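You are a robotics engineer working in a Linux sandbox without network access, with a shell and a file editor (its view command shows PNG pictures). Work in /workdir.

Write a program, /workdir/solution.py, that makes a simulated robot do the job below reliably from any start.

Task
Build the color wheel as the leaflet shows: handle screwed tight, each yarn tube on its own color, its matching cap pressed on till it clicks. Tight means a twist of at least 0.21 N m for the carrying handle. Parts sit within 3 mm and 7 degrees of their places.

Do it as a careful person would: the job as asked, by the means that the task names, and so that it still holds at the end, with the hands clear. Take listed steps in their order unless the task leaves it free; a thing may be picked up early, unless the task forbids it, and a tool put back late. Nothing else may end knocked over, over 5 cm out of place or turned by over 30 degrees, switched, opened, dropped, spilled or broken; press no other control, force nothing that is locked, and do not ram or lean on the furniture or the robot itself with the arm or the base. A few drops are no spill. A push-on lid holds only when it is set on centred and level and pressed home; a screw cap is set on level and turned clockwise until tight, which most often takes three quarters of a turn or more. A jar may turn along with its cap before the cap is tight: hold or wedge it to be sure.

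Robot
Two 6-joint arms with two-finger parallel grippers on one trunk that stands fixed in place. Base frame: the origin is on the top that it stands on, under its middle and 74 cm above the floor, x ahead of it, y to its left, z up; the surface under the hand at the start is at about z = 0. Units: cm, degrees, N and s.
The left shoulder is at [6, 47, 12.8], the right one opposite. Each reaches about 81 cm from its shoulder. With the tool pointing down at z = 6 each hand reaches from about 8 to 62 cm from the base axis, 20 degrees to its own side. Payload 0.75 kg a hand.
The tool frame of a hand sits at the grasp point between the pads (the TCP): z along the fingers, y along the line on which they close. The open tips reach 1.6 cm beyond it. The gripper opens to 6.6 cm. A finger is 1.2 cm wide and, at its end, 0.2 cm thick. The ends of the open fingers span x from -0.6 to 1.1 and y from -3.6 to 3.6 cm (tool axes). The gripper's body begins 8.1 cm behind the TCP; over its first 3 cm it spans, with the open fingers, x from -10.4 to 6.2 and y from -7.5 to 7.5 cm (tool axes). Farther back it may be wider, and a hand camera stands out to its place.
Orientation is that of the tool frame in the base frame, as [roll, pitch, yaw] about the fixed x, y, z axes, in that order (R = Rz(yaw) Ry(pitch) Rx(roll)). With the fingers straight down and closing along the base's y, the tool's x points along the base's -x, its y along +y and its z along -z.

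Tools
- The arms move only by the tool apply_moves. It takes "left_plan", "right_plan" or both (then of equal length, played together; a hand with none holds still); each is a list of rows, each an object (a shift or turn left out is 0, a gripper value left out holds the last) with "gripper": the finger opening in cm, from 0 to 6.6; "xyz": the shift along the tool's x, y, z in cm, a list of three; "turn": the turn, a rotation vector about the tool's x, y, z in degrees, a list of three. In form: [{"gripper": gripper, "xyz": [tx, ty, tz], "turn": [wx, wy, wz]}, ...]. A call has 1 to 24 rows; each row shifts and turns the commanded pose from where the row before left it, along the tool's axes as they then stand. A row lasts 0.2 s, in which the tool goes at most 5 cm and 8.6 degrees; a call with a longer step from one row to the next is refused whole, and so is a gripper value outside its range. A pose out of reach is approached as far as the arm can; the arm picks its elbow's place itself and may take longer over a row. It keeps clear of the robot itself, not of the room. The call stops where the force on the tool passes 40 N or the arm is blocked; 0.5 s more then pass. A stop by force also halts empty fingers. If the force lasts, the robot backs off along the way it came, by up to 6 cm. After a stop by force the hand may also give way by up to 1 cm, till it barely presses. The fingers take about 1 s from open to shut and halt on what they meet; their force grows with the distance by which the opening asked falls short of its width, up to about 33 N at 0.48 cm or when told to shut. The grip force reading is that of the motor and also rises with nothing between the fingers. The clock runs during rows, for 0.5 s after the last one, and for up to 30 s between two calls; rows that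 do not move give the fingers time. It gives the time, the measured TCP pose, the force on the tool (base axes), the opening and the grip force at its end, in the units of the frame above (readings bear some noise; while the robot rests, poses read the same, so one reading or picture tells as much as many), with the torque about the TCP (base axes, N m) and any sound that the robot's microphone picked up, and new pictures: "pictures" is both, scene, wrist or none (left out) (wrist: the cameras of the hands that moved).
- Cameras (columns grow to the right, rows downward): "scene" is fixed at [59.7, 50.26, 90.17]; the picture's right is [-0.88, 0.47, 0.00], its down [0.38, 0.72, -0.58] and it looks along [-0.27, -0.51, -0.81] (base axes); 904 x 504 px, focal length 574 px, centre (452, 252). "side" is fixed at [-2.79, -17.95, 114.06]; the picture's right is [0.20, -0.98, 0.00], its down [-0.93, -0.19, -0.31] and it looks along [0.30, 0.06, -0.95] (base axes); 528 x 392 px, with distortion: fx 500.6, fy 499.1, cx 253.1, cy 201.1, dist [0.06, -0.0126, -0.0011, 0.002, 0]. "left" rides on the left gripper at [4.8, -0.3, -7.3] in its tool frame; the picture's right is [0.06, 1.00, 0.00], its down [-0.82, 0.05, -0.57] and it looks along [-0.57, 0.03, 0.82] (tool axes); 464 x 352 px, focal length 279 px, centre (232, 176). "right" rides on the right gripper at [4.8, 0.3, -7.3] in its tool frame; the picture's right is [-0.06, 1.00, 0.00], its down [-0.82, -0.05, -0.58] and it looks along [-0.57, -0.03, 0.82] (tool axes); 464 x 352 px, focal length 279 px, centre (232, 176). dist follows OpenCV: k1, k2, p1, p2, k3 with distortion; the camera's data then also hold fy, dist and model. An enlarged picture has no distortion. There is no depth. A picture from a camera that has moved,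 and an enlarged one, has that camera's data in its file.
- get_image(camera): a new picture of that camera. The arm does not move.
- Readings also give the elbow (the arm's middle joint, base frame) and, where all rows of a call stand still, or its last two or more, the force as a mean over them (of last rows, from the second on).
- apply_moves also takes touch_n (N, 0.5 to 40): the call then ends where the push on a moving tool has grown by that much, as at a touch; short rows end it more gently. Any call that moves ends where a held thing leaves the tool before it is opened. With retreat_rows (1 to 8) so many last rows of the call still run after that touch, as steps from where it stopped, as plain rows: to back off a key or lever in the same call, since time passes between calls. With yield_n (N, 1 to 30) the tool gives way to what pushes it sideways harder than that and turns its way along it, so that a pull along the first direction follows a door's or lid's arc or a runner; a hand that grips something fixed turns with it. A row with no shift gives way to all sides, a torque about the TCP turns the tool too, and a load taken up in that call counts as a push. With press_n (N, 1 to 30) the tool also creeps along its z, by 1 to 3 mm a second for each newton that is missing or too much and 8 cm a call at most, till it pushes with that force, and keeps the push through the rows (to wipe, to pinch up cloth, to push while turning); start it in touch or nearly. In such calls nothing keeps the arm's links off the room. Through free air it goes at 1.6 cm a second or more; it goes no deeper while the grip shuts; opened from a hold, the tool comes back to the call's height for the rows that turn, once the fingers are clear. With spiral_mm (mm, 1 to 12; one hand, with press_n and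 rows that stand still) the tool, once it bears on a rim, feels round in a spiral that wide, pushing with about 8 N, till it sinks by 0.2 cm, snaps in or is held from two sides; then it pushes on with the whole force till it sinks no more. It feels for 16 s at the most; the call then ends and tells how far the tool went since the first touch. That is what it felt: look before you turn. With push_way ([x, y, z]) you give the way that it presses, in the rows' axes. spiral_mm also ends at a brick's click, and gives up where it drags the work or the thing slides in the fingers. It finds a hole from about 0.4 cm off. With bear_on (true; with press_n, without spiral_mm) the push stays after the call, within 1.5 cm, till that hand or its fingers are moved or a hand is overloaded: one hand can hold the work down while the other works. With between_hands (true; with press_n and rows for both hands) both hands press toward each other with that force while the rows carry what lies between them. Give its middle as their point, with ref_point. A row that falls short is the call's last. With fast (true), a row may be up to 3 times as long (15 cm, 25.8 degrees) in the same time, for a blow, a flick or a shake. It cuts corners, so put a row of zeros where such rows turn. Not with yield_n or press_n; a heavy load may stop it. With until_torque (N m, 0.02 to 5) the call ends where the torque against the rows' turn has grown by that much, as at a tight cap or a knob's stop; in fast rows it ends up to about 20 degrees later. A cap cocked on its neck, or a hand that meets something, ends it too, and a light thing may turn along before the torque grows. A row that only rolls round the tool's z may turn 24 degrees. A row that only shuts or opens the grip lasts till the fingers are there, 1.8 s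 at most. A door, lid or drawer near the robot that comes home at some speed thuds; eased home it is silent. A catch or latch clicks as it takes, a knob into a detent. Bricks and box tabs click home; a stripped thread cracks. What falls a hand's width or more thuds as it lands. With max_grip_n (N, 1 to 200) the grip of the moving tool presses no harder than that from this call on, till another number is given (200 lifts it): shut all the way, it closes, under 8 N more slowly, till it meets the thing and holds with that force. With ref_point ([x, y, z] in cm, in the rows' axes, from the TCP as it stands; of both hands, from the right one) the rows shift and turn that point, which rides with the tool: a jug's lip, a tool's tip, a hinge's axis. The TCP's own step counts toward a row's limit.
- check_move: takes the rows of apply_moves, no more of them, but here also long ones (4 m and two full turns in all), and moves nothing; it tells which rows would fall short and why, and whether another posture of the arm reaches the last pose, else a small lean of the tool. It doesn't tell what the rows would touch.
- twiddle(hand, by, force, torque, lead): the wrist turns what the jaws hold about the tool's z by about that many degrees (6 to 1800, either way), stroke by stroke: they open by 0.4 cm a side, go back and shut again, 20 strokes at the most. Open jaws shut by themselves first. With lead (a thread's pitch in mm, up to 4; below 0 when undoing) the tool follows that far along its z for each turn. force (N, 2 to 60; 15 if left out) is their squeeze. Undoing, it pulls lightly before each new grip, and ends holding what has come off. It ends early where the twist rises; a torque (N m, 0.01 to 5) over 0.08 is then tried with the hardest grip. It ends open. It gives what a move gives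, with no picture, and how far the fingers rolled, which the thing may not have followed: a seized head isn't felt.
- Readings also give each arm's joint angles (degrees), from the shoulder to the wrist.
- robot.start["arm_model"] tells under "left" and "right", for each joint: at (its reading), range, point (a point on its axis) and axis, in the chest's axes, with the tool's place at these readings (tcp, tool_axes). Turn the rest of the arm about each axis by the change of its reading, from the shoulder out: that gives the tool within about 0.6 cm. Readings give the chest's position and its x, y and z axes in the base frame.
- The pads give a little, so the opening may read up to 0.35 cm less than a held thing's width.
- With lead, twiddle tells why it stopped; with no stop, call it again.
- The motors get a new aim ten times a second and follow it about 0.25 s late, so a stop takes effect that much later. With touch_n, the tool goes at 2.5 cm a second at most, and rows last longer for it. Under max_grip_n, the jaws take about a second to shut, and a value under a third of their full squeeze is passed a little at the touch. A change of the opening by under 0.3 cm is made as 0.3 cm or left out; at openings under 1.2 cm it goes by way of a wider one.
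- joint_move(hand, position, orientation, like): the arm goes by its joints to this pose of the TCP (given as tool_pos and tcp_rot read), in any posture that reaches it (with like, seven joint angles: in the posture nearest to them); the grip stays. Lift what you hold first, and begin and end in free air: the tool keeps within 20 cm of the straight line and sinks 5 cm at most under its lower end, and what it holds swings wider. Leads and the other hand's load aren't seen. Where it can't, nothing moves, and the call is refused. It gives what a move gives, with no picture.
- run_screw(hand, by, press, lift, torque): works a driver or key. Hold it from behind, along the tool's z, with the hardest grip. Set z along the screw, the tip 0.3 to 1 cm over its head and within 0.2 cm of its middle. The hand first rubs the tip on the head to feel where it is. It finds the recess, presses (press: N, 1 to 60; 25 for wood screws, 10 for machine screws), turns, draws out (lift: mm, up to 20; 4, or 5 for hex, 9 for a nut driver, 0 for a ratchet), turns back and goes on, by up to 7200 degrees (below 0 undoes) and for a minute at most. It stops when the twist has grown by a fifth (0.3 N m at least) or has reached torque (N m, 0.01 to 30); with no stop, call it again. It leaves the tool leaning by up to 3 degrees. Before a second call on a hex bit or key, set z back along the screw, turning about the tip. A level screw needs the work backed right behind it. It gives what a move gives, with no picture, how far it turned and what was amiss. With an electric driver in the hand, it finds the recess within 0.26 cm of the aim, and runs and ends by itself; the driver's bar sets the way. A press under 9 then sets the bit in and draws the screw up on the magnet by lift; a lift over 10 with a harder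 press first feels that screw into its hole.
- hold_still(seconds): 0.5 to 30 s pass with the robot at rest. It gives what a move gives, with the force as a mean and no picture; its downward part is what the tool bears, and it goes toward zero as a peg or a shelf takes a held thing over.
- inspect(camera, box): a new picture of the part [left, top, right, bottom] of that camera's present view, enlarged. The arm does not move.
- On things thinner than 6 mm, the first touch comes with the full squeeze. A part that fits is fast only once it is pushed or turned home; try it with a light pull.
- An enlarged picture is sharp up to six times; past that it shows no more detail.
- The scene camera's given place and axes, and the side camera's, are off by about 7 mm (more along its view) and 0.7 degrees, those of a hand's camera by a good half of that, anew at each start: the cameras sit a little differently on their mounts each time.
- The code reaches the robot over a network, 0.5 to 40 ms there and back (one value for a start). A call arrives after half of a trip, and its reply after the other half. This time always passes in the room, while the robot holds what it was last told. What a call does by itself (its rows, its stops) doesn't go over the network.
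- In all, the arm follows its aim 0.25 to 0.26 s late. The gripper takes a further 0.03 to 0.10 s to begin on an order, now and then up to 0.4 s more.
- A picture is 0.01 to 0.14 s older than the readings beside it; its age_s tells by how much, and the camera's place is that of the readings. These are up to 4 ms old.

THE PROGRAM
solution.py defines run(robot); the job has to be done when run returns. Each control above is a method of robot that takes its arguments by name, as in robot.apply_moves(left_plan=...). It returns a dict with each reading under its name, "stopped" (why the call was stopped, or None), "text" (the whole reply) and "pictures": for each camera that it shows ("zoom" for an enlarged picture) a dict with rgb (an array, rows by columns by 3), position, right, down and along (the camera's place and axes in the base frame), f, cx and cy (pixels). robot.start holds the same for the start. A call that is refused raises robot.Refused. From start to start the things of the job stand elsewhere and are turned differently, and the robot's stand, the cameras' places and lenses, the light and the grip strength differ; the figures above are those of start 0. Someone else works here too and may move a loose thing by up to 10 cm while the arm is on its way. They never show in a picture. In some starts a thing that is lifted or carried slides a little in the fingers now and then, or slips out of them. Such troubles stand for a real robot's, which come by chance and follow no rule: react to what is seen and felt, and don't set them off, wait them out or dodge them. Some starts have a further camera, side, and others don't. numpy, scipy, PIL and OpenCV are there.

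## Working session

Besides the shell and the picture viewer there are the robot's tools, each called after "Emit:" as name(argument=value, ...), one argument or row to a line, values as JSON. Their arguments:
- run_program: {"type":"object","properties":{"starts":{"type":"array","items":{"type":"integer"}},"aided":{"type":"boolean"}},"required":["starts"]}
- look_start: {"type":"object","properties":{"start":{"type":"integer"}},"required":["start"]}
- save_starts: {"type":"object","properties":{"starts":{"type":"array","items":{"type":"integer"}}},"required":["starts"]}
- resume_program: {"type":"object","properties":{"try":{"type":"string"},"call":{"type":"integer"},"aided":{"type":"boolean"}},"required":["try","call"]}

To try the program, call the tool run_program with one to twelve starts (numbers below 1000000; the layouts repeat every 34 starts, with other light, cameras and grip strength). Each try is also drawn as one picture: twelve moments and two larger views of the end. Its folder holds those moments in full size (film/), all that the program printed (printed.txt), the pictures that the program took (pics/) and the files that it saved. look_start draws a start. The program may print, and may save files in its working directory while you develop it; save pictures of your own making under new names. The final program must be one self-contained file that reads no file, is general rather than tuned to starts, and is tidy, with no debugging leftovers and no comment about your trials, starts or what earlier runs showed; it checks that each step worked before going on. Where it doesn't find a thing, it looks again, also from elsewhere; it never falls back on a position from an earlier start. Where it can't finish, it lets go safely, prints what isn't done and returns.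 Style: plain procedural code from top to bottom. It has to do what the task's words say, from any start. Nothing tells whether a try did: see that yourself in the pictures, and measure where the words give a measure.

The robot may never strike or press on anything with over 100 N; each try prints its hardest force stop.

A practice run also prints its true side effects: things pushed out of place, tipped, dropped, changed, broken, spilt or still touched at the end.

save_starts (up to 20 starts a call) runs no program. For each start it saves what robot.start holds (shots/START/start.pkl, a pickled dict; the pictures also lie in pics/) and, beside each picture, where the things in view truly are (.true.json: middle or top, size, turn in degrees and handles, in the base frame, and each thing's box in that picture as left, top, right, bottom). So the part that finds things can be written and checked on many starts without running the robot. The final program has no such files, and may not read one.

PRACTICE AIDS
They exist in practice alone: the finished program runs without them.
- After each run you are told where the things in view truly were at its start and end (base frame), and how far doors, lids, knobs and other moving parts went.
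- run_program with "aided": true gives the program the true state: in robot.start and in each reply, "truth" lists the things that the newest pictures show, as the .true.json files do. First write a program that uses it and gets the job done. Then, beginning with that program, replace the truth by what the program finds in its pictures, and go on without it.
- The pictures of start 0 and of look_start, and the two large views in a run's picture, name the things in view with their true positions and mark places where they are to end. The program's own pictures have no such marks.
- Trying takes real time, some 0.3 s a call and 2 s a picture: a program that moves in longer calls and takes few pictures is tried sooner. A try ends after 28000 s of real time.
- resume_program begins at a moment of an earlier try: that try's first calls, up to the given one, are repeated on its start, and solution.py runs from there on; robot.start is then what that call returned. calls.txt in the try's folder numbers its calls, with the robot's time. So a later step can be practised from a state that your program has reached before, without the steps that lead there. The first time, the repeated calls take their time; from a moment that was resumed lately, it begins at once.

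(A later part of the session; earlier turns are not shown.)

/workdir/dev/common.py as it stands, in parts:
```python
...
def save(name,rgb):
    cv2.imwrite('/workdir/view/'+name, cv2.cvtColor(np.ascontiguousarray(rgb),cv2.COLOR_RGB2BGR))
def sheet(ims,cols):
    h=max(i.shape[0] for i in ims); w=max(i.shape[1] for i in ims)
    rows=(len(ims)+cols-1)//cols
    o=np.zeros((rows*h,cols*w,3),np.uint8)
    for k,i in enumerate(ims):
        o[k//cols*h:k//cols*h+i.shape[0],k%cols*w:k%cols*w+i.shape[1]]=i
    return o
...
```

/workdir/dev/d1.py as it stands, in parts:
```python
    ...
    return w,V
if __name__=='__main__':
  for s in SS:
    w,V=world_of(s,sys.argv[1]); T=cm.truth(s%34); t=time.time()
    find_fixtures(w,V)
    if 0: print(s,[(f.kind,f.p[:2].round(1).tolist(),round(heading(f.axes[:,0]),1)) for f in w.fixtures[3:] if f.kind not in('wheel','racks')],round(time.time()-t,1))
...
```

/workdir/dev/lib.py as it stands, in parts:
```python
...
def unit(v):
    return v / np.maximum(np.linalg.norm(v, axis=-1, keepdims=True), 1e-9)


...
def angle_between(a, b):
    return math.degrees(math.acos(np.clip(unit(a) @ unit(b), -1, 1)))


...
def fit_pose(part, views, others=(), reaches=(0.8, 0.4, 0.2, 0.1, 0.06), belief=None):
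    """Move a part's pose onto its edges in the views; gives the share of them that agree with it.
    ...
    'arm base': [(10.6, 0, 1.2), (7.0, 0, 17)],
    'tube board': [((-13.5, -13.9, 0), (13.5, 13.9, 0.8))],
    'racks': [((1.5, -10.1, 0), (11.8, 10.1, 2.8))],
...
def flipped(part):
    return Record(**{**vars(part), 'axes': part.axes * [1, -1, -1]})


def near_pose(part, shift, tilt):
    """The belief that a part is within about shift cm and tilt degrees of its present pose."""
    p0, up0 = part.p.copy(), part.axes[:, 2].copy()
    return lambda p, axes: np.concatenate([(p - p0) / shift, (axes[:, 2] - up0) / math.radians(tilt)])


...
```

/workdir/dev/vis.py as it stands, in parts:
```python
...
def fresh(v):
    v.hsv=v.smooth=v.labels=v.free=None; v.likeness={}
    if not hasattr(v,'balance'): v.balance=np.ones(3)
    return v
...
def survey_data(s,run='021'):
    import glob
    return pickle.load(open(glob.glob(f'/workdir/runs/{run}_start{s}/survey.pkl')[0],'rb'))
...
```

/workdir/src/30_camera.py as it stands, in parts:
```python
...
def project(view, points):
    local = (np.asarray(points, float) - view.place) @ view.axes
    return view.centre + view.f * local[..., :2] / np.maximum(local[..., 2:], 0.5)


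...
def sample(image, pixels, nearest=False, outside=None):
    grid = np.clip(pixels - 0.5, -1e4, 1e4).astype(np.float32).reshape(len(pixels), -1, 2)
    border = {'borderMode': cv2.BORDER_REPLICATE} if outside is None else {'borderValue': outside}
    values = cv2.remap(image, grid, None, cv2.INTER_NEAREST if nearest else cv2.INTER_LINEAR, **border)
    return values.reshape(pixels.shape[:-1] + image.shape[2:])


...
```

View /workdir/view/s1.png

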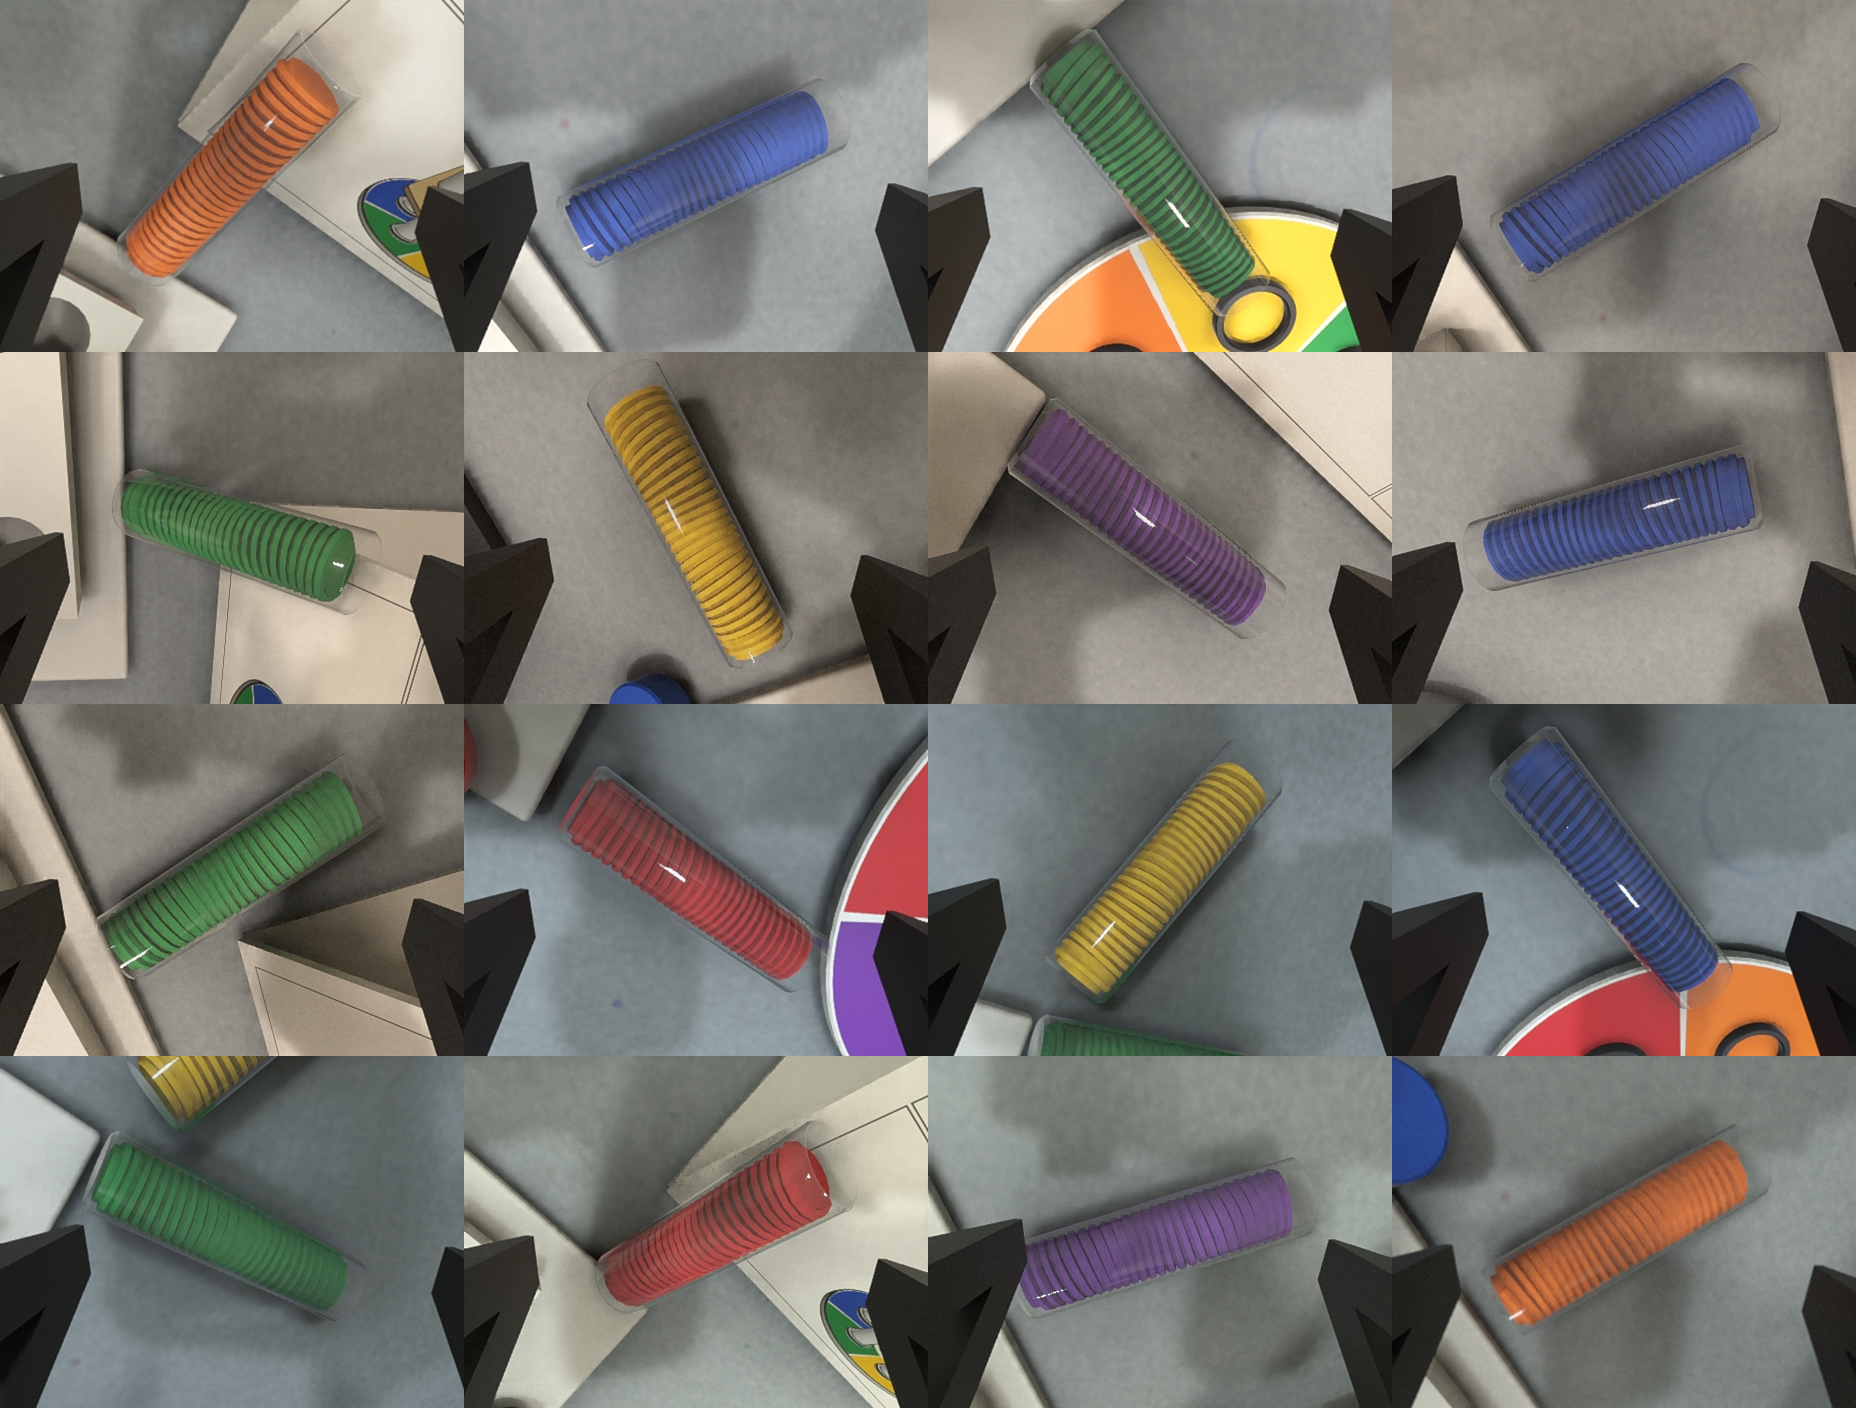

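```bash
cd /workdir/dev; cat > e1.py <<'E'
from d1 import *
def fitted():
    out=[]
    for s in SS:
        D=survey_data(s); brd=[f for f in D['fixtures'] if f.kind=='tube board'][0]
        for p,v in D['close']:
            if p.kind!='tube': continue
            fresh(v)
            if (p.p-brd.p)[:2]@p.axes[:2,2]<0: p=flipped(p)
            if p.p[0]>46 and p.p[1]>39 and p.axes[0,2]<0: p=flipped(p)
            sh=fit_pose(p,[v],belief=near_pose(p,0.7,10))
            out.append((s,p,v,sh))
    return out
def strip(v,p,t,r):
    u=p.axes[:,2]; ac=unit(np.cross(u,p.p-v.place))
    return project(v,p.p+t[None,:,None]*u+r[:,None,None]*ac)
if __name__=='__main__':
    F=fitted(); pickle.dump([(s,p,fresh(v),sh) for s,p,v,sh in F],open('ends.pkl','wb'))
    ims=[]
    for s,p,v,sh in F:
        r=np.arange(-1.6,1.6,0.02)
        im=np.hstack([sample(v.rgb,strip(v,p,np.arange(-5.3,-3.3,0.02),r)),np.zeros((160,3,3),np.uint8),sample(v.rgb,strip(v,p,np.arange(3.3,5.3,0.02),r)),np.full((160,12,3),255,np.uint8)])
        cv2.putText(im,f'{s} {sh:.2f} {90-angle_between(p.axes[:,2],v.place-p.p):.0f}',(2,12),0,0.4,(255,255,255)); ims.append(im)
    cm.save('s1.png',cm.sheet(ims,8))
E
python e1.py
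```

```text
(no output)
```

View /workdir/view/s1.png

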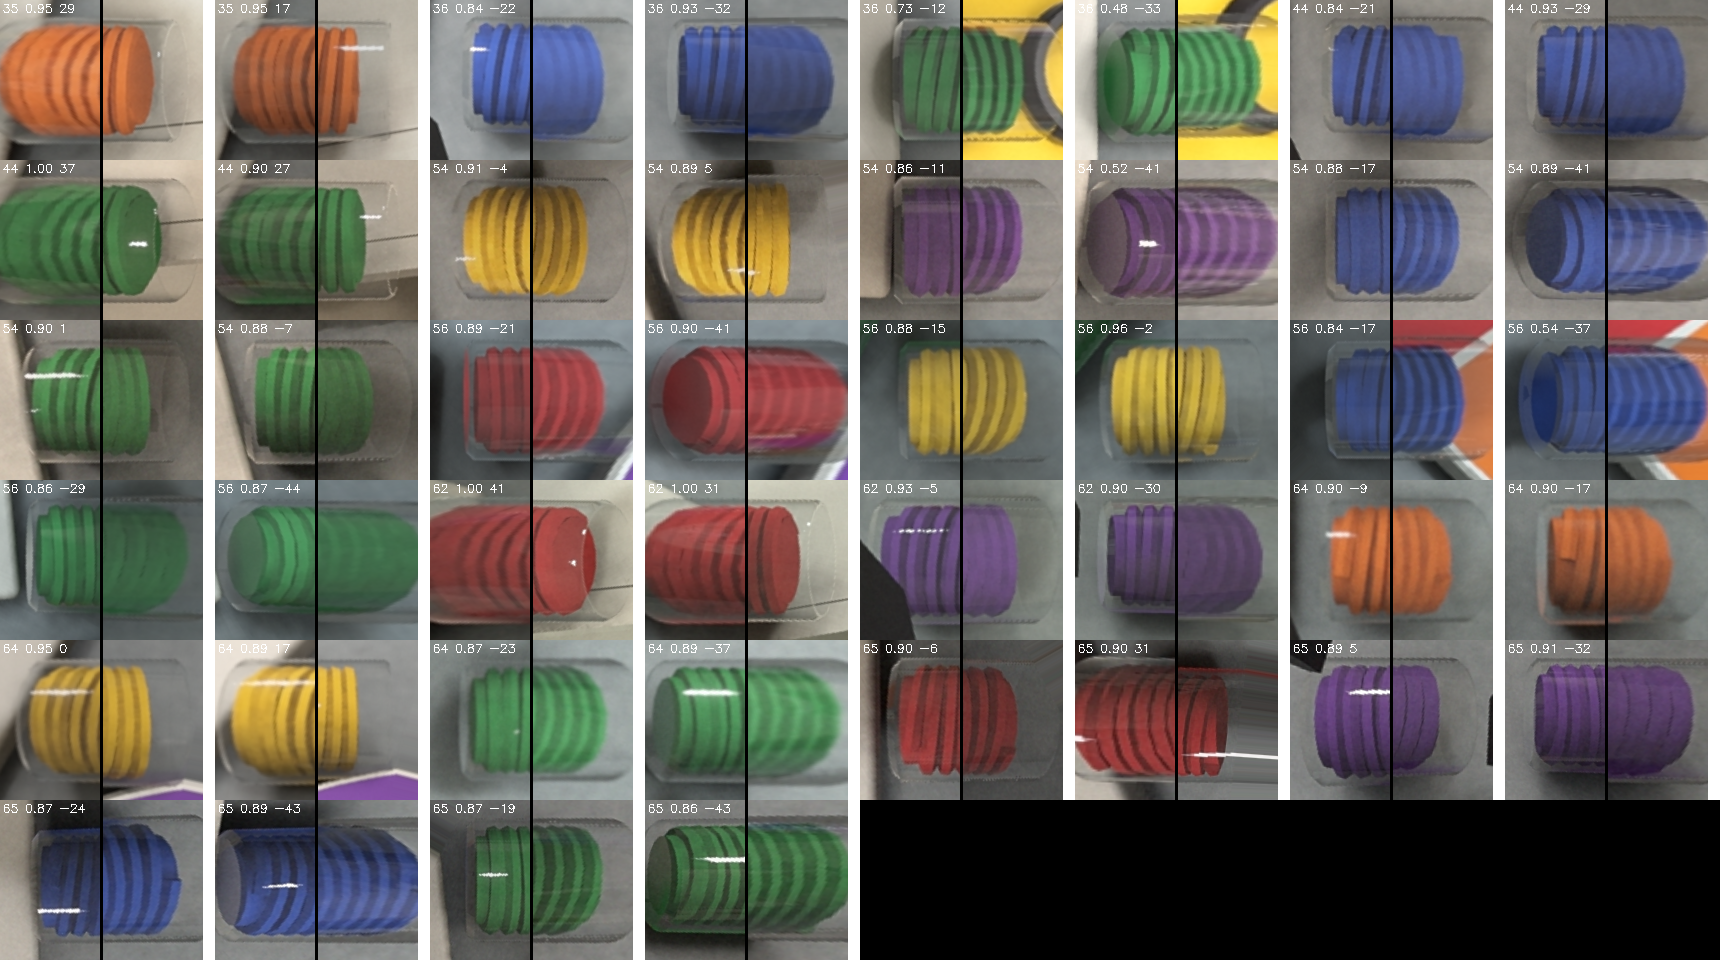

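```bash
cd /workdir; ls; ls src dev; wc -l src/*; cat src/10_geom.py src/20_motion.py
```

```text
dev
pics
runs
shots
solution.py
src
start0
view
dev:
__pycache__
build.py
c1.py
cal0.pkl
cal1.py
cal2.py
cal3.py
cal4.py
common.py
d1.py
e1.py
ends.pkl
f1.py
f2.py
fake.py
fr.py
j1.py
j2.py
kin0.py
l1.py
lib.py
m.py
m1.py
m2.py
p1.py
pnp0.py
s1.py
s2.py
sh.py
t1.py
v1.py
v2.pkl
v2.py
v3.py
v4.py
vis.py
xp.py

src:
10_geom.py
20_motion.py
30_camera.py
40_wheel.py
50_parts.py
55_room.py
60_start.py
65_find.py
  147 src/10_geom.py
  158 src/20_motion.py
  130 src/30_camera.py
  128 src/40_wheel.py
  186 src/50_parts.py
  194 src/55_room.py
  116 src/60_start.py
  217 src/65_find.py
 1276 total
import math
from types import SimpleNamespace as Record

import cv2
import numpy as np
from scipy.optimize import least_squares
from scipy.signal import fftconvolve
from scipy.spatial.distance import cdist
from scipy.spatial.transform import Rotation

# ---------------------------------------------------------------- the robot (cm, degrees)

SHOULDER = {'left': np.array([6, 47, 12.8]), 'right': np.array([6, -47, 12.8])}
JOINT_SIGN = {'left': np.array([-1, 1, 1, -1, 1, -1.]), 'right': np.ones(6)}
UPPER_ARM, FOREARM, HAND, ELBOW_BEND = 30.585, 30.0, 19.972, 11.227
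JOINT_LOW = np.array([-175, -104, 2, -175, -105, -175.])
JOINT_HIGH = np.array([175, 70, 178, 175, 126, 175.])
PARKED = np.array([0, -35, 100, 0, 100, 0.])
OPEN = 6.6
UP = np.array([0, 0, 1.])


class Trouble(Exception):
    """A step went wrong in a way that a fresh attempt may mend."""


# ---------------------------------------------------------------- geometry

def rot_y(angle):
    c, s = math.cos(math.radians(angle)), math.sin(math.radians(angle))
    return np.array([[c, 0, s], [0, 1, 0], [-s, 0, c]])


def rot_z(angle):
    c, s = math.cos(math.radians(angle)), math.sin(math.radians(angle))
    return np.array([[c, -s, 0], [s, c, 0], [0, 0, 1]])


def turn_matrix(vector):
    return cv2.Rodrigues(np.radians(np.asarray(vector, float)))[0]


def turn_vector(matrix):
    return Rotation.from_matrix(matrix).as_rotvec(degrees=True)


def wrap(angle, period=360):
    return (angle + period / 2) % period - period / 2


def norm(v):
    return float(np.linalg.norm(v))


def unit(v):
    return v / np.maximum(np.linalg.norm(v, axis=-1, keepdims=True), 1e-9)


def heading(v):
    return math.degrees(math.atan2(v[1], v[0]))


def direction(angle):
    return rot_z(angle)[:, 0]


def angle_between(a, b):
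    return math.degrees(math.acos(np.clip(unit(a) @ unit(b), -1, 1)))


def turn_onto(a, b):
    """The shortest rotation that takes direction a to direction b."""
    axis = np.cross(a, b)
    if norm(axis) < 1e-9:
        axis = np.cross(a, [0.3, 0.8, 0.5])
    return turn_matrix(unit(axis) * angle_between(a, b))


def at_height(point, z):
    return np.array([point[0], point[1], z], float)


# ---------------------------------------------------------------- kinematics

def skeleton(q):
    """Elbow, wrist, TCP (from the shoulder) and tool axes at joint angles q."""
    waist = rot_z(q[0])
    elbow = UPPER_ARM * waist @ rot_y(q[1] + ELBOW_BEND)[:, 2]
    fore = waist @ rot_y(q[1] + q[2])
    wrist = elbow + FOREARM * fore[:, 2]
    axes = fore @ rot_z(q[3]) @ rot_y(q[4]) @ rot_z(q[5])
    return elbow, wrist, wrist + HAND * axes[:, 2], axes


def forward(shoulder, q):
    _, _, tcp, axes = skeleton(q)
    return shoulder + tcp, axes


def inverse(shoulder, p, axes, near=None):
    """Joint angles for a tool pose, or None; the wrist bends downward unless near says otherwise."""
    w = p - HAND * axes[:, 2] - shoulder
    d = norm(w)
    if not 8 < d < UPPER_ARM + FOREARM - 0.01:
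        return None
    line = math.degrees(math.atan2(math.hypot(w[0], w[1]), w[2]))
    upper = line - math.degrees(math.acos((UPPER_ARM ** 2 + d * d - FOREARM ** 2) / (2 * UPPER_ARM * d)))
    fore = line + math.degrees(math.acos((FOREARM ** 2 + d * d - UPPER_ARM ** 2) / (2 * FOREARM * d)))
    m = (rot_z(heading(w)) @ rot_y(fore)).T @ axes
    q = np.array([heading(w), upper - ELBOW_BEND, fore - upper + ELBOW_BEND, heading(m[:, 2]),
                  math.degrees(math.acos(min(1, max(-1, m[2, 2])))), heading([-m[2, 0], m[2, 1]])])
    if near is None:
        return q
    flipped = np.array([*q[:3], q[3] + 180, -q[4], q[5] + 180])
    q, flipped = near + wrap(q - near), near + wrap(flipped - near)
    return q if np.abs(q - near).sum() <= np.abs(flipped - near).sum() else flipped


def comfortable(q, margin=6):
    """Whether a posture keeps away from the joint limits and from a straight elbow or wrist."""
    return (q is not None and bool(np.all(q > JOINT_LOW + margin) and np.all(q < JOINT_HIGH - margin))
            and q[2] > 30 + margin and abs(q[3]) < 116 - margin
            and 12 + margin < q[4] < 126 - margin + 22 * min(0, math.cos(math.radians(q[5]))))


def strain(q):
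    """How awkward a posture is, from 0 to a few units."""
    return (q[3] / 90) ** 2 + (q[5] / 160) ** 4 + max(0, (55 - q[2]) / 20) ** 2 + max(0, (40 - q[4]) / 20) ** 2


def tool_down(yaw, lean=0.0):
    """Tool axes with the camera toward the heading yaw; a lean tips the hand's body that way too."""
    return rot_z(yaw) @ rot_y(lean) @ np.diag([1., -1, -1])


def weight_torques(q):
    """What the arm's own weight loads each joint with (N m)."""
    elbow, wrist, _, axes = skeleton(q)
    side = rot_z(q[0])[:, 1]
    fore = (wrist - elbow) / FOREARM
    hinge = axes @ rot_z(-q[5])[:, 1]
    moment = 0.35 * 3 * axes[:, 2] + 0.6 * (11 * axes[:, 2] - 2.5 * axes[:, 0])
    about_elbow = moment + 1.41 * FOREARM * fore
    about_shoulder = about_elbow + 2.24 * elbow
    pull = [0.0981 * np.array([-m[1], m[0], 0]) for m in (about_shoulder, about_elbow, moment)]
    return np.array([0, pull[0] @ side, pull[1] @ side, pull[2] @ fore, pull[2] @ hinge, 0])


# ---------------------------------------------------------------- moving an arm
#
# An arm's record holds its motor readings (motors), the pose last commanded (aim) and its
# calibration (error); q, p and axes are the true joint angles and tool pose that follow.

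ERROR_SPREAD = np.array([1.0, 1.0, 1.0, 2.0, 2.0, 2.0,      # joint zeros
                         0.25, 0.25, 0.15,                  # shoulder
                         0.4, 0.4, 0.4, 0.35, 0.35, 0.2,    # camera place and turn
                         0.01])                             # focal length
SLACK = np.array([0.07, 0.2, 0.3, 0.15, 0.3, 0.4])          # smaller setbacks don't reverse a joint


def new_arm(robot, name):
    arm = Record(robot=robot, name=name, error=np.zeros(len(ERROR_SPREAD)), side=np.ones(6),
                 band=np.array([0.22, 0.15, 0.45, 0.15, 0.13, 0.28]), balance=np.ones(3), held=None, other=None)
    take_readings(arm, robot.start)
    arm.aim = arm.motors - sag(arm.motors)
    return arm


def shoulder_of(arm):
    return SHOULDER[arm.name] + arm.error[6:9]


def joints_for(arm, p, axes, near=None):
    return inverse(shoulder_of(arm), p, axes, near)


def pose_at(arm, q):
    return forward(shoulder_of(arm), q)


def take_readings(arm, reply):
    key = arm.name + '_'
    joints = np.delete(np.array(reply[key + 'joint angles'], float), 2) * JOINT_SIGN[arm.name]
    axes = Rotation.from_euler('xyz', reply[key + 'tcp_rot'], degrees=True).as_matrix()
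    finer = inverse(SHOULDER[arm.name], np.array(reply[key + 'tool_pos']), axes, joints)
    arm.motors = finer if finer is not None and np.abs(finer - joints).max() < 1 else joints
    arm.width = reply[key + 'gripper_width']
    arm.force = np.array(reply.get(key + 'mean force', reply[key + 'contact_force']), float)
    arm.torque = np.array(reply[key + 'wrist_torque'], float)
    update_pose(arm)


def update_pose(arm):
    arm.q = arm.motors + arm.error[:6]
    arm.p, arm.axes = pose_at(arm, arm.q)


def sag(q):
    return weight_torques(q) * [0, 0.135, 0.15, 0.8, 0.2, 0]


def resting_aim(arm, q):
    """The aim under which the joints rest at q, given their weight and the way they last turned."""
    band = arm.band + np.abs(weight_torques(q)) * [0, 0.075, 0, 0, 0, 0]
    return q - sag(q) + arm.side * band


def play(arm, rows, **options):
    reply = arm.robot.apply_moves(**{arm.name + '_plan': rows}, **options)
    take_readings(arm, reply)
    take_readings(arm.other, reply)
    return reply


def rows_to(arm, aims):
    """Rows that lead the commanded pose through these motor angles."""
    rows = []
    p, axes = forward(0, arm.aim)
    for aim in aims:
        p1, axes1 = forward(0, aim)
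        rows.append({'xyz': (axes.T @ (p1 - p)).tolist(), 'turn': turn_vector(axes.T @ axes1).tolist()})
        p, axes = p1, axes1
    return rows


def aims_for(arm, goals):
    """Motor aims that bring the joints through these angles."""
    aims, farthest = [], arm.motors
    for goal in goals:
        arm.side = np.where((goal - farthest) * arm.side < -SLACK, -arm.side, arm.side)
        farthest = np.where((goal - farthest) * arm.side > 0, goal, farthest)
        aims.append(resting_aim(arm, goal))
    return aims


def pace(path, step, turn):
    """Points along a joint path, at most step cm and turn degrees apart and closer at both ends."""
    poses = [forward(0, q) for q in path]
    cost = [max(norm(b[0] - a[0]) / step, norm(turn_vector(a[1].T @ b[1])) / turn, 1e-6)
            for a, b in zip(poses, poses[1:])]
    along = np.concatenate([[0], np.cumsum(cost)])
    if along[-1] <= 0.4:
        return [path[-1]]
    count = max(2, math.ceil(along[-1] + 1.1))
    weights = np.ones(count)
    weights[0], weights[-1] = 0.55, 0.35
    marks = np.cumsum(weights) / weights.sum() * along[-1]
    path = np.array(path)
    return list(np.stack([np.interp(marks, along, path[:, j]) for j in range(6)], 1))


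def too_long(rows, times=1):
    return any(norm(row['xyz']) > 4.9 * times or norm(row['turn']) > 8.4 * times for row in rows)


def follow(arm, path, step=3.0, turn=6.0, grip=None, rest=0, free=True, **options):
    """Run along a path of true joint angles; a move through free air also teaches where the aim lies."""
    goals = [q - arm.error[:6] for q in pace([arm.q] + list(path), step, turn)]
    former_side = arm.side
    aims = aims_for(arm, goals)
    while too_long(rows_to(arm, aims), 1 if 'touch_n' in options else 3):
        aims = [aim for before, after in zip([arm.aim] + aims, aims) for aim in ((before + after) / 2, after)]
    aims += [aims[-1]] * rest
    for first in range(0, len(aims), 24):
        rows = rows_to(arm, aims[first:first + 24])
        if grip is not None and first == 0:
            rows[0]['gripper'] = grip
        reply = play(arm, rows, **options, **({'fast': True} if too_long(rows) else {}))
        if reply['stopped']:
            arm.aim = arm.motors - sag(arm.motors)
            return reply
        arm.aim = aims[first + len(rows) - 1]
    if free:
        beyond = arm.motors - goals[-1]
        arm.band = np.clip(arm.band - 0.1 * (arm.side != former_side) * np.clip(beyond * arm.side, -0.4, 0.4), 0, 1)
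        arm.aim = arm.aim + beyond - 0.35 * np.clip(beyond, -0.4, 0.4)
    return reply


def straight_path(arm, p, axes, start=None):
    """Joint angles along the straight line to a pose, or None where it leaves the arm's reach."""
    q = arm.q if start is None else start
    p0, axes0 = pose_at(arm, q)
    turn = turn_vector(axes0.T @ axes)
    count = max(1, math.ceil(norm(p - p0) / 1.5), math.ceil(norm(turn) / 6))
    path = []
    for t in np.arange(1, count + 1) / count:
        q = joints_for(arm, p0 + t * (p - p0), axes0 @ turn_matrix(t * turn), q)
        if q is None or np.any(q < JOINT_LOW + 2) or np.any(q > JOINT_HIGH - 2):
            return None
        path.append(q)
    return path


def glide(arm, p, axes=None, **options):
    path = straight_path(arm, p, arm.axes if axes is None else axes)
    if path is None:
        raise Trouble(f'the {arm.name} arm does not reach {np.round(p, 1)}')
    return follow(arm, path, **options)


def set_grip(arm, width, force=None):
    options = {} if force is None else {'max_grip_n': force}
    return play(arm, [{'gripper': width}], **options)
```

```bash
cd /workdir; cat src/30_camera.py src/40_wheel.py
```

```text
# ---------------------------------------------------------------- pictures

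COLORS = ('red', 'orange', 'yellow', 'green', 'blue', 'purple')    # clockwise round the wheel
TUBE_ORDER = ('red', 'orange', 'yellow', 'purple', 'blue', 'green')
HUES = np.array([357, 22, 48, 131, 224, 274.])
HUE_WIDTHS = np.array([15, 12, 12, 40, 26, 28.])
CAMERA_PLACE = {'left': np.array([4.75, -0.285, -7.25]), 'right': np.array([4.75, 0.285, -7.25])}
CAMERA_AXES = {'left': rot_z(176.55) @ rot_y(35.1) @ rot_z(-90), 'right': rot_z(-176.55) @ rot_y(35.1) @ rot_z(-90)}


def as_view(picture):
    axes = np.stack([picture['right'], picture['down'], picture['along']], 1)
    return Record(rgb=picture['rgb'], place=np.array(picture['position'], float), axes=axes, f=picture['f'],
                  centre=np.array([picture['cx'], picture['cy']]), hand=None, balance=np.ones(3),
                  hsv=None, smooth=None, labels=None, free=None, likeness={})


def hand_camera(name, error, q):
    """Place and axes of a hand's camera at the true joint angles q."""
    p, axes = forward(SHOULDER[name] + error[6:9], q)
    return p + axes @ (CAMERA_PLACE[name] + error[9:12]), axes @ turn_matrix(error[12:15]) @ CAMERA_AXES[name]


def apply_calibration(view, error):
    q = view.motors + error[:6]
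    view.place, view.axes = hand_camera(view.hand, error, q)
    view.tool = forward(SHOULDER[view.hand] + error[6:9], q)
    view.f = view.given_f * (1 + error[15])


def hand_view(arm, picture):
    view = as_view(picture)
    axes = Rotation.from_matrix(view.axes @ CAMERA_AXES[arm.name].T).as_matrix()
    motors = inverse(SHOULDER[arm.name], view.place - axes @ CAMERA_PLACE[arm.name], axes, arm.motors)
    view.motors = arm.motors if motors is None else motors
    view.hand, view.given_f, view.width, view.balance = arm.name, view.f, arm.width, arm.balance
    apply_calibration(view, arm.error)
    return view


def look(arm):
    return hand_view(arm, arm.robot.get_image(camera=arm.name)['pictures'][arm.name])


def project(view, points):
    local = (np.asarray(points, float) - view.place) @ view.axes
    return view.centre + view.f * local[..., :2] / np.maximum(local[..., 2:], 0.5)


def rays(view, pixels):
    flat = (np.asarray(pixels, float) - view.centre) / view.f
    return unit(np.concatenate([flat, np.ones_like(flat[..., :1])], -1) @ view.axes.T)


def on_level(view, pixels, z):
    d = rays(view, pixels)
    return view.place + d * (z - view.place[2]) / np.minimum(d[..., 2:], -0.02)


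def in_picture(view, pixels, border=2):
    return np.all((pixels > border) & (pixels < np.array(view.rgb.shape[1::-1]) - border), -1)


def sample(image, pixels, nearest=False, outside=None):
    grid = np.clip(pixels - 0.5, -1e4, 1e4).astype(np.float32).reshape(len(pixels), -1, 2)
    border = {'borderMode': cv2.BORDER_REPLICATE} if outside is None else {'borderValue': outside}
    values = cv2.remap(image, grid, None, cv2.INTER_NEAREST if nearest else cv2.INTER_LINEAR, **border)
    return values.reshape(pixels.shape[:-1] + image.shape[2:])


def level_grid(centre, half, cell, z):
    """Points of a level square; rows run along x and columns along y."""
    steps = np.arange(-round(half / cell), round(half / cell) + 1) * cell
    x, y = np.meshgrid(centre[0] + steps, centre[1] + steps, indexing='ij')
    return np.stack([x, y, np.full_like(x, z)], -1)


def hsv_of(view):
    if view.hsv is None:
        view.hsv = cv2.cvtColor((view.rgb * view.balance / 255).astype(np.float32), cv2.COLOR_RGB2HSV)
    return view.hsv


def white_balance(views):
    """Factors for red, green and blue that make the nearly grey pixels of these views grey."""
    pixels = np.concatenate([view.rgb[::4, ::4].reshape(-1, 3) for view in views]).astype(float)
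    grey = pixels[(pixels.min(1) > 0.72 * pixels.max(1)) & (pixels.min(1) > 90) & (pixels.max(1) < 250)]
    return np.median(grey.mean(1, keepdims=True) / grey, 0) * [0.99, 1, 1.01]


def smoothed(view):
    if view.smooth is None:
        view.smooth = cv2.GaussianBlur(np.sqrt(view.rgb.astype(np.float32) / 255), (0, 0), 0.7) * 1.5
    return view.smooth


def color_labels(view):
    """For each pixel the number of the wheel color that it shows, or -1."""
    if view.labels is None:
        hsv = hsv_of(view)
        table = np.abs(wrap(np.arange(361)[:, None] - HUES)).argmin(1).astype(np.int16)
        view.labels = table[hsv[..., 0].astype(int)]
        view.labels[(hsv[..., 1] < 0.36) | (hsv[..., 2] < 0.15)] = -1
    return view.labels


def image_normals(view, points, tangents, outward):
    """Pixels of edge points and the unit normals of the edges there, on the outward side."""
    pixels = project(view, points)
    t = unit(project(view, points + 0.01 * tangents) - pixels)
    normals = np.stack([t[:, 1], -t[:, 0]], 1)
    side = ((project(view, points + 0.01 * outward) - pixels) * normals).sum(1)
    return pixels, normals * np.where(side < 0, -1, 1)[:, None]


def strongest_rise(image, pixels, normals, reach):
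    """Where the image rises most along each normal, and by how much per pixel."""
    steps = np.arange(-reach - 1, reach + 1.01, 0.5)
    profile = sample(image, pixels[:, None] + steps[None, :, None] * normals[:, None])
    rise = profile[:, 2:] - profile[:, :-2]
    best = rise[:, 1:-1].argmax(1) + 1
    before, peak, after = (rise[np.arange(len(pixels)), best + k] for k in (-1, 0, 1))
    shift = np.clip(0.5 * (before - after) / np.minimum(before - 2 * peak + after, -1e-6), -1, 1)
    return pixels + (steps[1:-1][best] + 0.5 * shift)[:, None] * normals, peak


def moved_view(view, change):
    return Record(**{**vars(view), 'place': view.place + change[:3], 'axes': turn_matrix(change[3:]) @ view.axes})


# ---------------------------------------------------------------- the wheel base
#
# The wheel's pose is its middle (x, y) and the heading of its red sector.

WHEEL_RADIUS, WHEEL_TOP, RING_CIRCLE = 10.5, 1.0, 6.2
POST_TOP, STUD_TOP = 7.1, 8.5


def wheel_pattern():
    """Points on the sectors' edges, with the outward normal and the sector's number."""
    rows = []
    for k in range(6):
        for angle in np.linspace(-26, 26, 14):
            rows.append([*10.27 * direction(angle - 60 * k), *direction(angle - 60 * k), k])
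        for angle in np.linspace(-22, 22, 6):
            rows.append([*3.59 * direction(angle - 60 * k), *-direction(angle - 60 * k), k])
        for side in (-1, 1):
            line = rot_z(side * 28.75 - 60 * k)
            rows += [[*r * line[:, 0], *side * line[:, 1], k] for r in np.linspace(4, 9.9, 10)]
    rows = np.array(rows)
    return rows[:, :3], rows[:, 3:6], rows[:, 6].astype(int)


SECTOR_POINTS, SECTOR_NORMALS, SECTOR_NUMBERS = wheel_pattern()


def on_wheel(wheel, points, z=WHEEL_TOP):
    return np.asarray(points) @ rot_z(wheel[2]).T + at_height(wheel, z)


def spot_wheel(view, around, half):
    """The wheel's rough pose from the run of its colors, and the share of it that showed."""
    cell = 0.35
    grid = level_grid(around, half + WHEEL_RADIUS, cell, WHEEL_TOP)
    labels = sample(color_labels(view), project(view, grid), nearest=True, outside=-1)
    phase = np.where(labels >= 0, np.exp(1j * np.radians(60 * labels)), 0)
    disc = level_grid((0, 0), WHEEL_RADIUS, cell, 0)
    r = np.hypot(disc[..., 0], disc[..., 1])
    template = np.exp(1j * np.arctan2(disc[..., 1], disc[..., 0])) * ((r > 3.6) & (r < 10.3))
    match = fftconvolve(phase, template[::-1, ::-1], 'same') / np.abs(template).sum()
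    best = np.unravel_index(np.abs(match).argmax(), match.shape)
    return np.array([*grid[best][:2], np.degrees(np.angle(match[best]))]), abs(match[best])


def sector_edges(view, wheel, reach):
    """Sector edges found near where the pose puts them: pattern points, pixels and normals."""
    outward = SECTOR_NORMALS @ rot_z(wheel[2]).T
    pixels, normals = image_normals(view, on_wheel(wheel, SECTOR_POINTS), np.cross(outward, UP), outward)
    whiteness = cv2.GaussianBlur(view.rgb.min(2).astype(np.float32), (0, 0), 0.6)
    found, rise = strongest_rise(whiteness, pixels, normals, reach)
    inside = sample(color_labels(view), found - 2.5 * normals, nearest=True, outside=-1)
    good = in_picture(view, found, 4) & (rise > 10) & (inside == SECTOR_NUMBERS)
    return SECTOR_POINTS[good], found[good], normals[good]


def edge_misses(view, wheel, edges):
    points, found, normals = edges
    return ((project(view, on_wheel(wheel, points)) - found) * normals).sum(1)


def match_pattern(view, around):
    """Sector edges and the wheel's rough pose in a view whose own pose is still uncertain."""
    wheel, share = spot_wheel(view, around, 12)
    if share < 0.3:
        return None
    for reach in (10, 6, 3, 2):
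        edges = sector_edges(view, wheel, reach)
        if len(edges[0]) < 90:
            return None
        fit = least_squares(lambda x: edge_misses(moved_view(view, x), wheel, edges), np.zeros(6),
                            loss='cauchy', f_scale=reach / 8, max_nfev=12)
        view = moved_view(view, fit.x)
    return (edges, wheel) if np.median(np.abs(fit.fun)) < 0.6 else None


def solve_calibration(arms, sightings, wheel):
    """Fit both arms' errors and the wheel's pose to all sightings; gives each one's median miss."""
    size = len(ERROR_SPREAD)

    def misses(x):
        errors = {arm.name: x[k * size:(k + 1) * size] * ERROR_SPREAD for k, arm in enumerate(arms)}
        for view, _ in sightings:
            apply_calibration(view, errors[view.hand])
        return [edge_misses(view, x[-3:], edges) for view, edges in sightings]

    def residuals(x):
        return np.concatenate([np.concatenate(misses(x)) / 0.9, x[:-3]])

    x = np.concatenate([arm.error / ERROR_SPREAD for arm in arms] + [wheel])
    x = least_squares(residuals, x, max_nfev=8).x
    x = least_squares(residuals, x, loss='soft_l1', f_scale=1.0, max_nfev=12).x
    for k, arm in enumerate(arms):
        arm.error = x[k * size:(k + 1) * size] * ERROR_SPREAD
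        update_pose(arm)
    return x[-3:], [np.median(np.abs(m)) for m in misses(x)]


def telling_postures(arm, wheel, count, allowed):
    """Postures that look at the wheel and together tell most about the arm's errors."""
    rng = np.random.default_rng(0)
    middle = at_height(wheel, WHEEL_TOP)
    marks = middle + 10 * np.array([direction(a) for a in range(0, 360, 60)])
    options = []
    for _ in range(4000):
        gaze = rot_z(rng.uniform(-180, 180)) @ rot_y(180 + rng.uniform(0, 45)) @ rot_z(rng.uniform(-180, 180))
        axes = gaze @ rot_y(35)
        place = middle - 2 * gaze[:, 0] - rng.uniform(24, 34) * gaze[:, 2]
        q = joints_for(arm, place - axes @ CAMERA_PLACE[arm.name], axes)
        if comfortable(q) and abs(q[5]) < 150 and allowed(q):
            options.append(q)
            if len(options) == 70:
                break

    def seen(q, error):
        place, axes = hand_camera(arm.name, error, q + error[:6])
        local = (marks - place) @ axes
        return (280 * (1 + error[15]) * local[:, :2] / local[:, 2:]).ravel()

    slopes = [np.stack([seen(q, e) - seen(q, 0 * e) for e in np.diag(ERROR_SPREAD)], 1) / 0.4 for q in options]
    known, chosen = np.eye(len(ERROR_SPREAD)), []
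    while options and len(chosen) < count:
        best = int(np.argmax([np.linalg.slogdet(known + s.T @ s)[1] for s in slopes]))
        slope = slopes.pop(best)
        known += slope.T @ slope
        chosen.append(options.pop(best))
    return sorted(chosen, key=lambda q: q[5])
```

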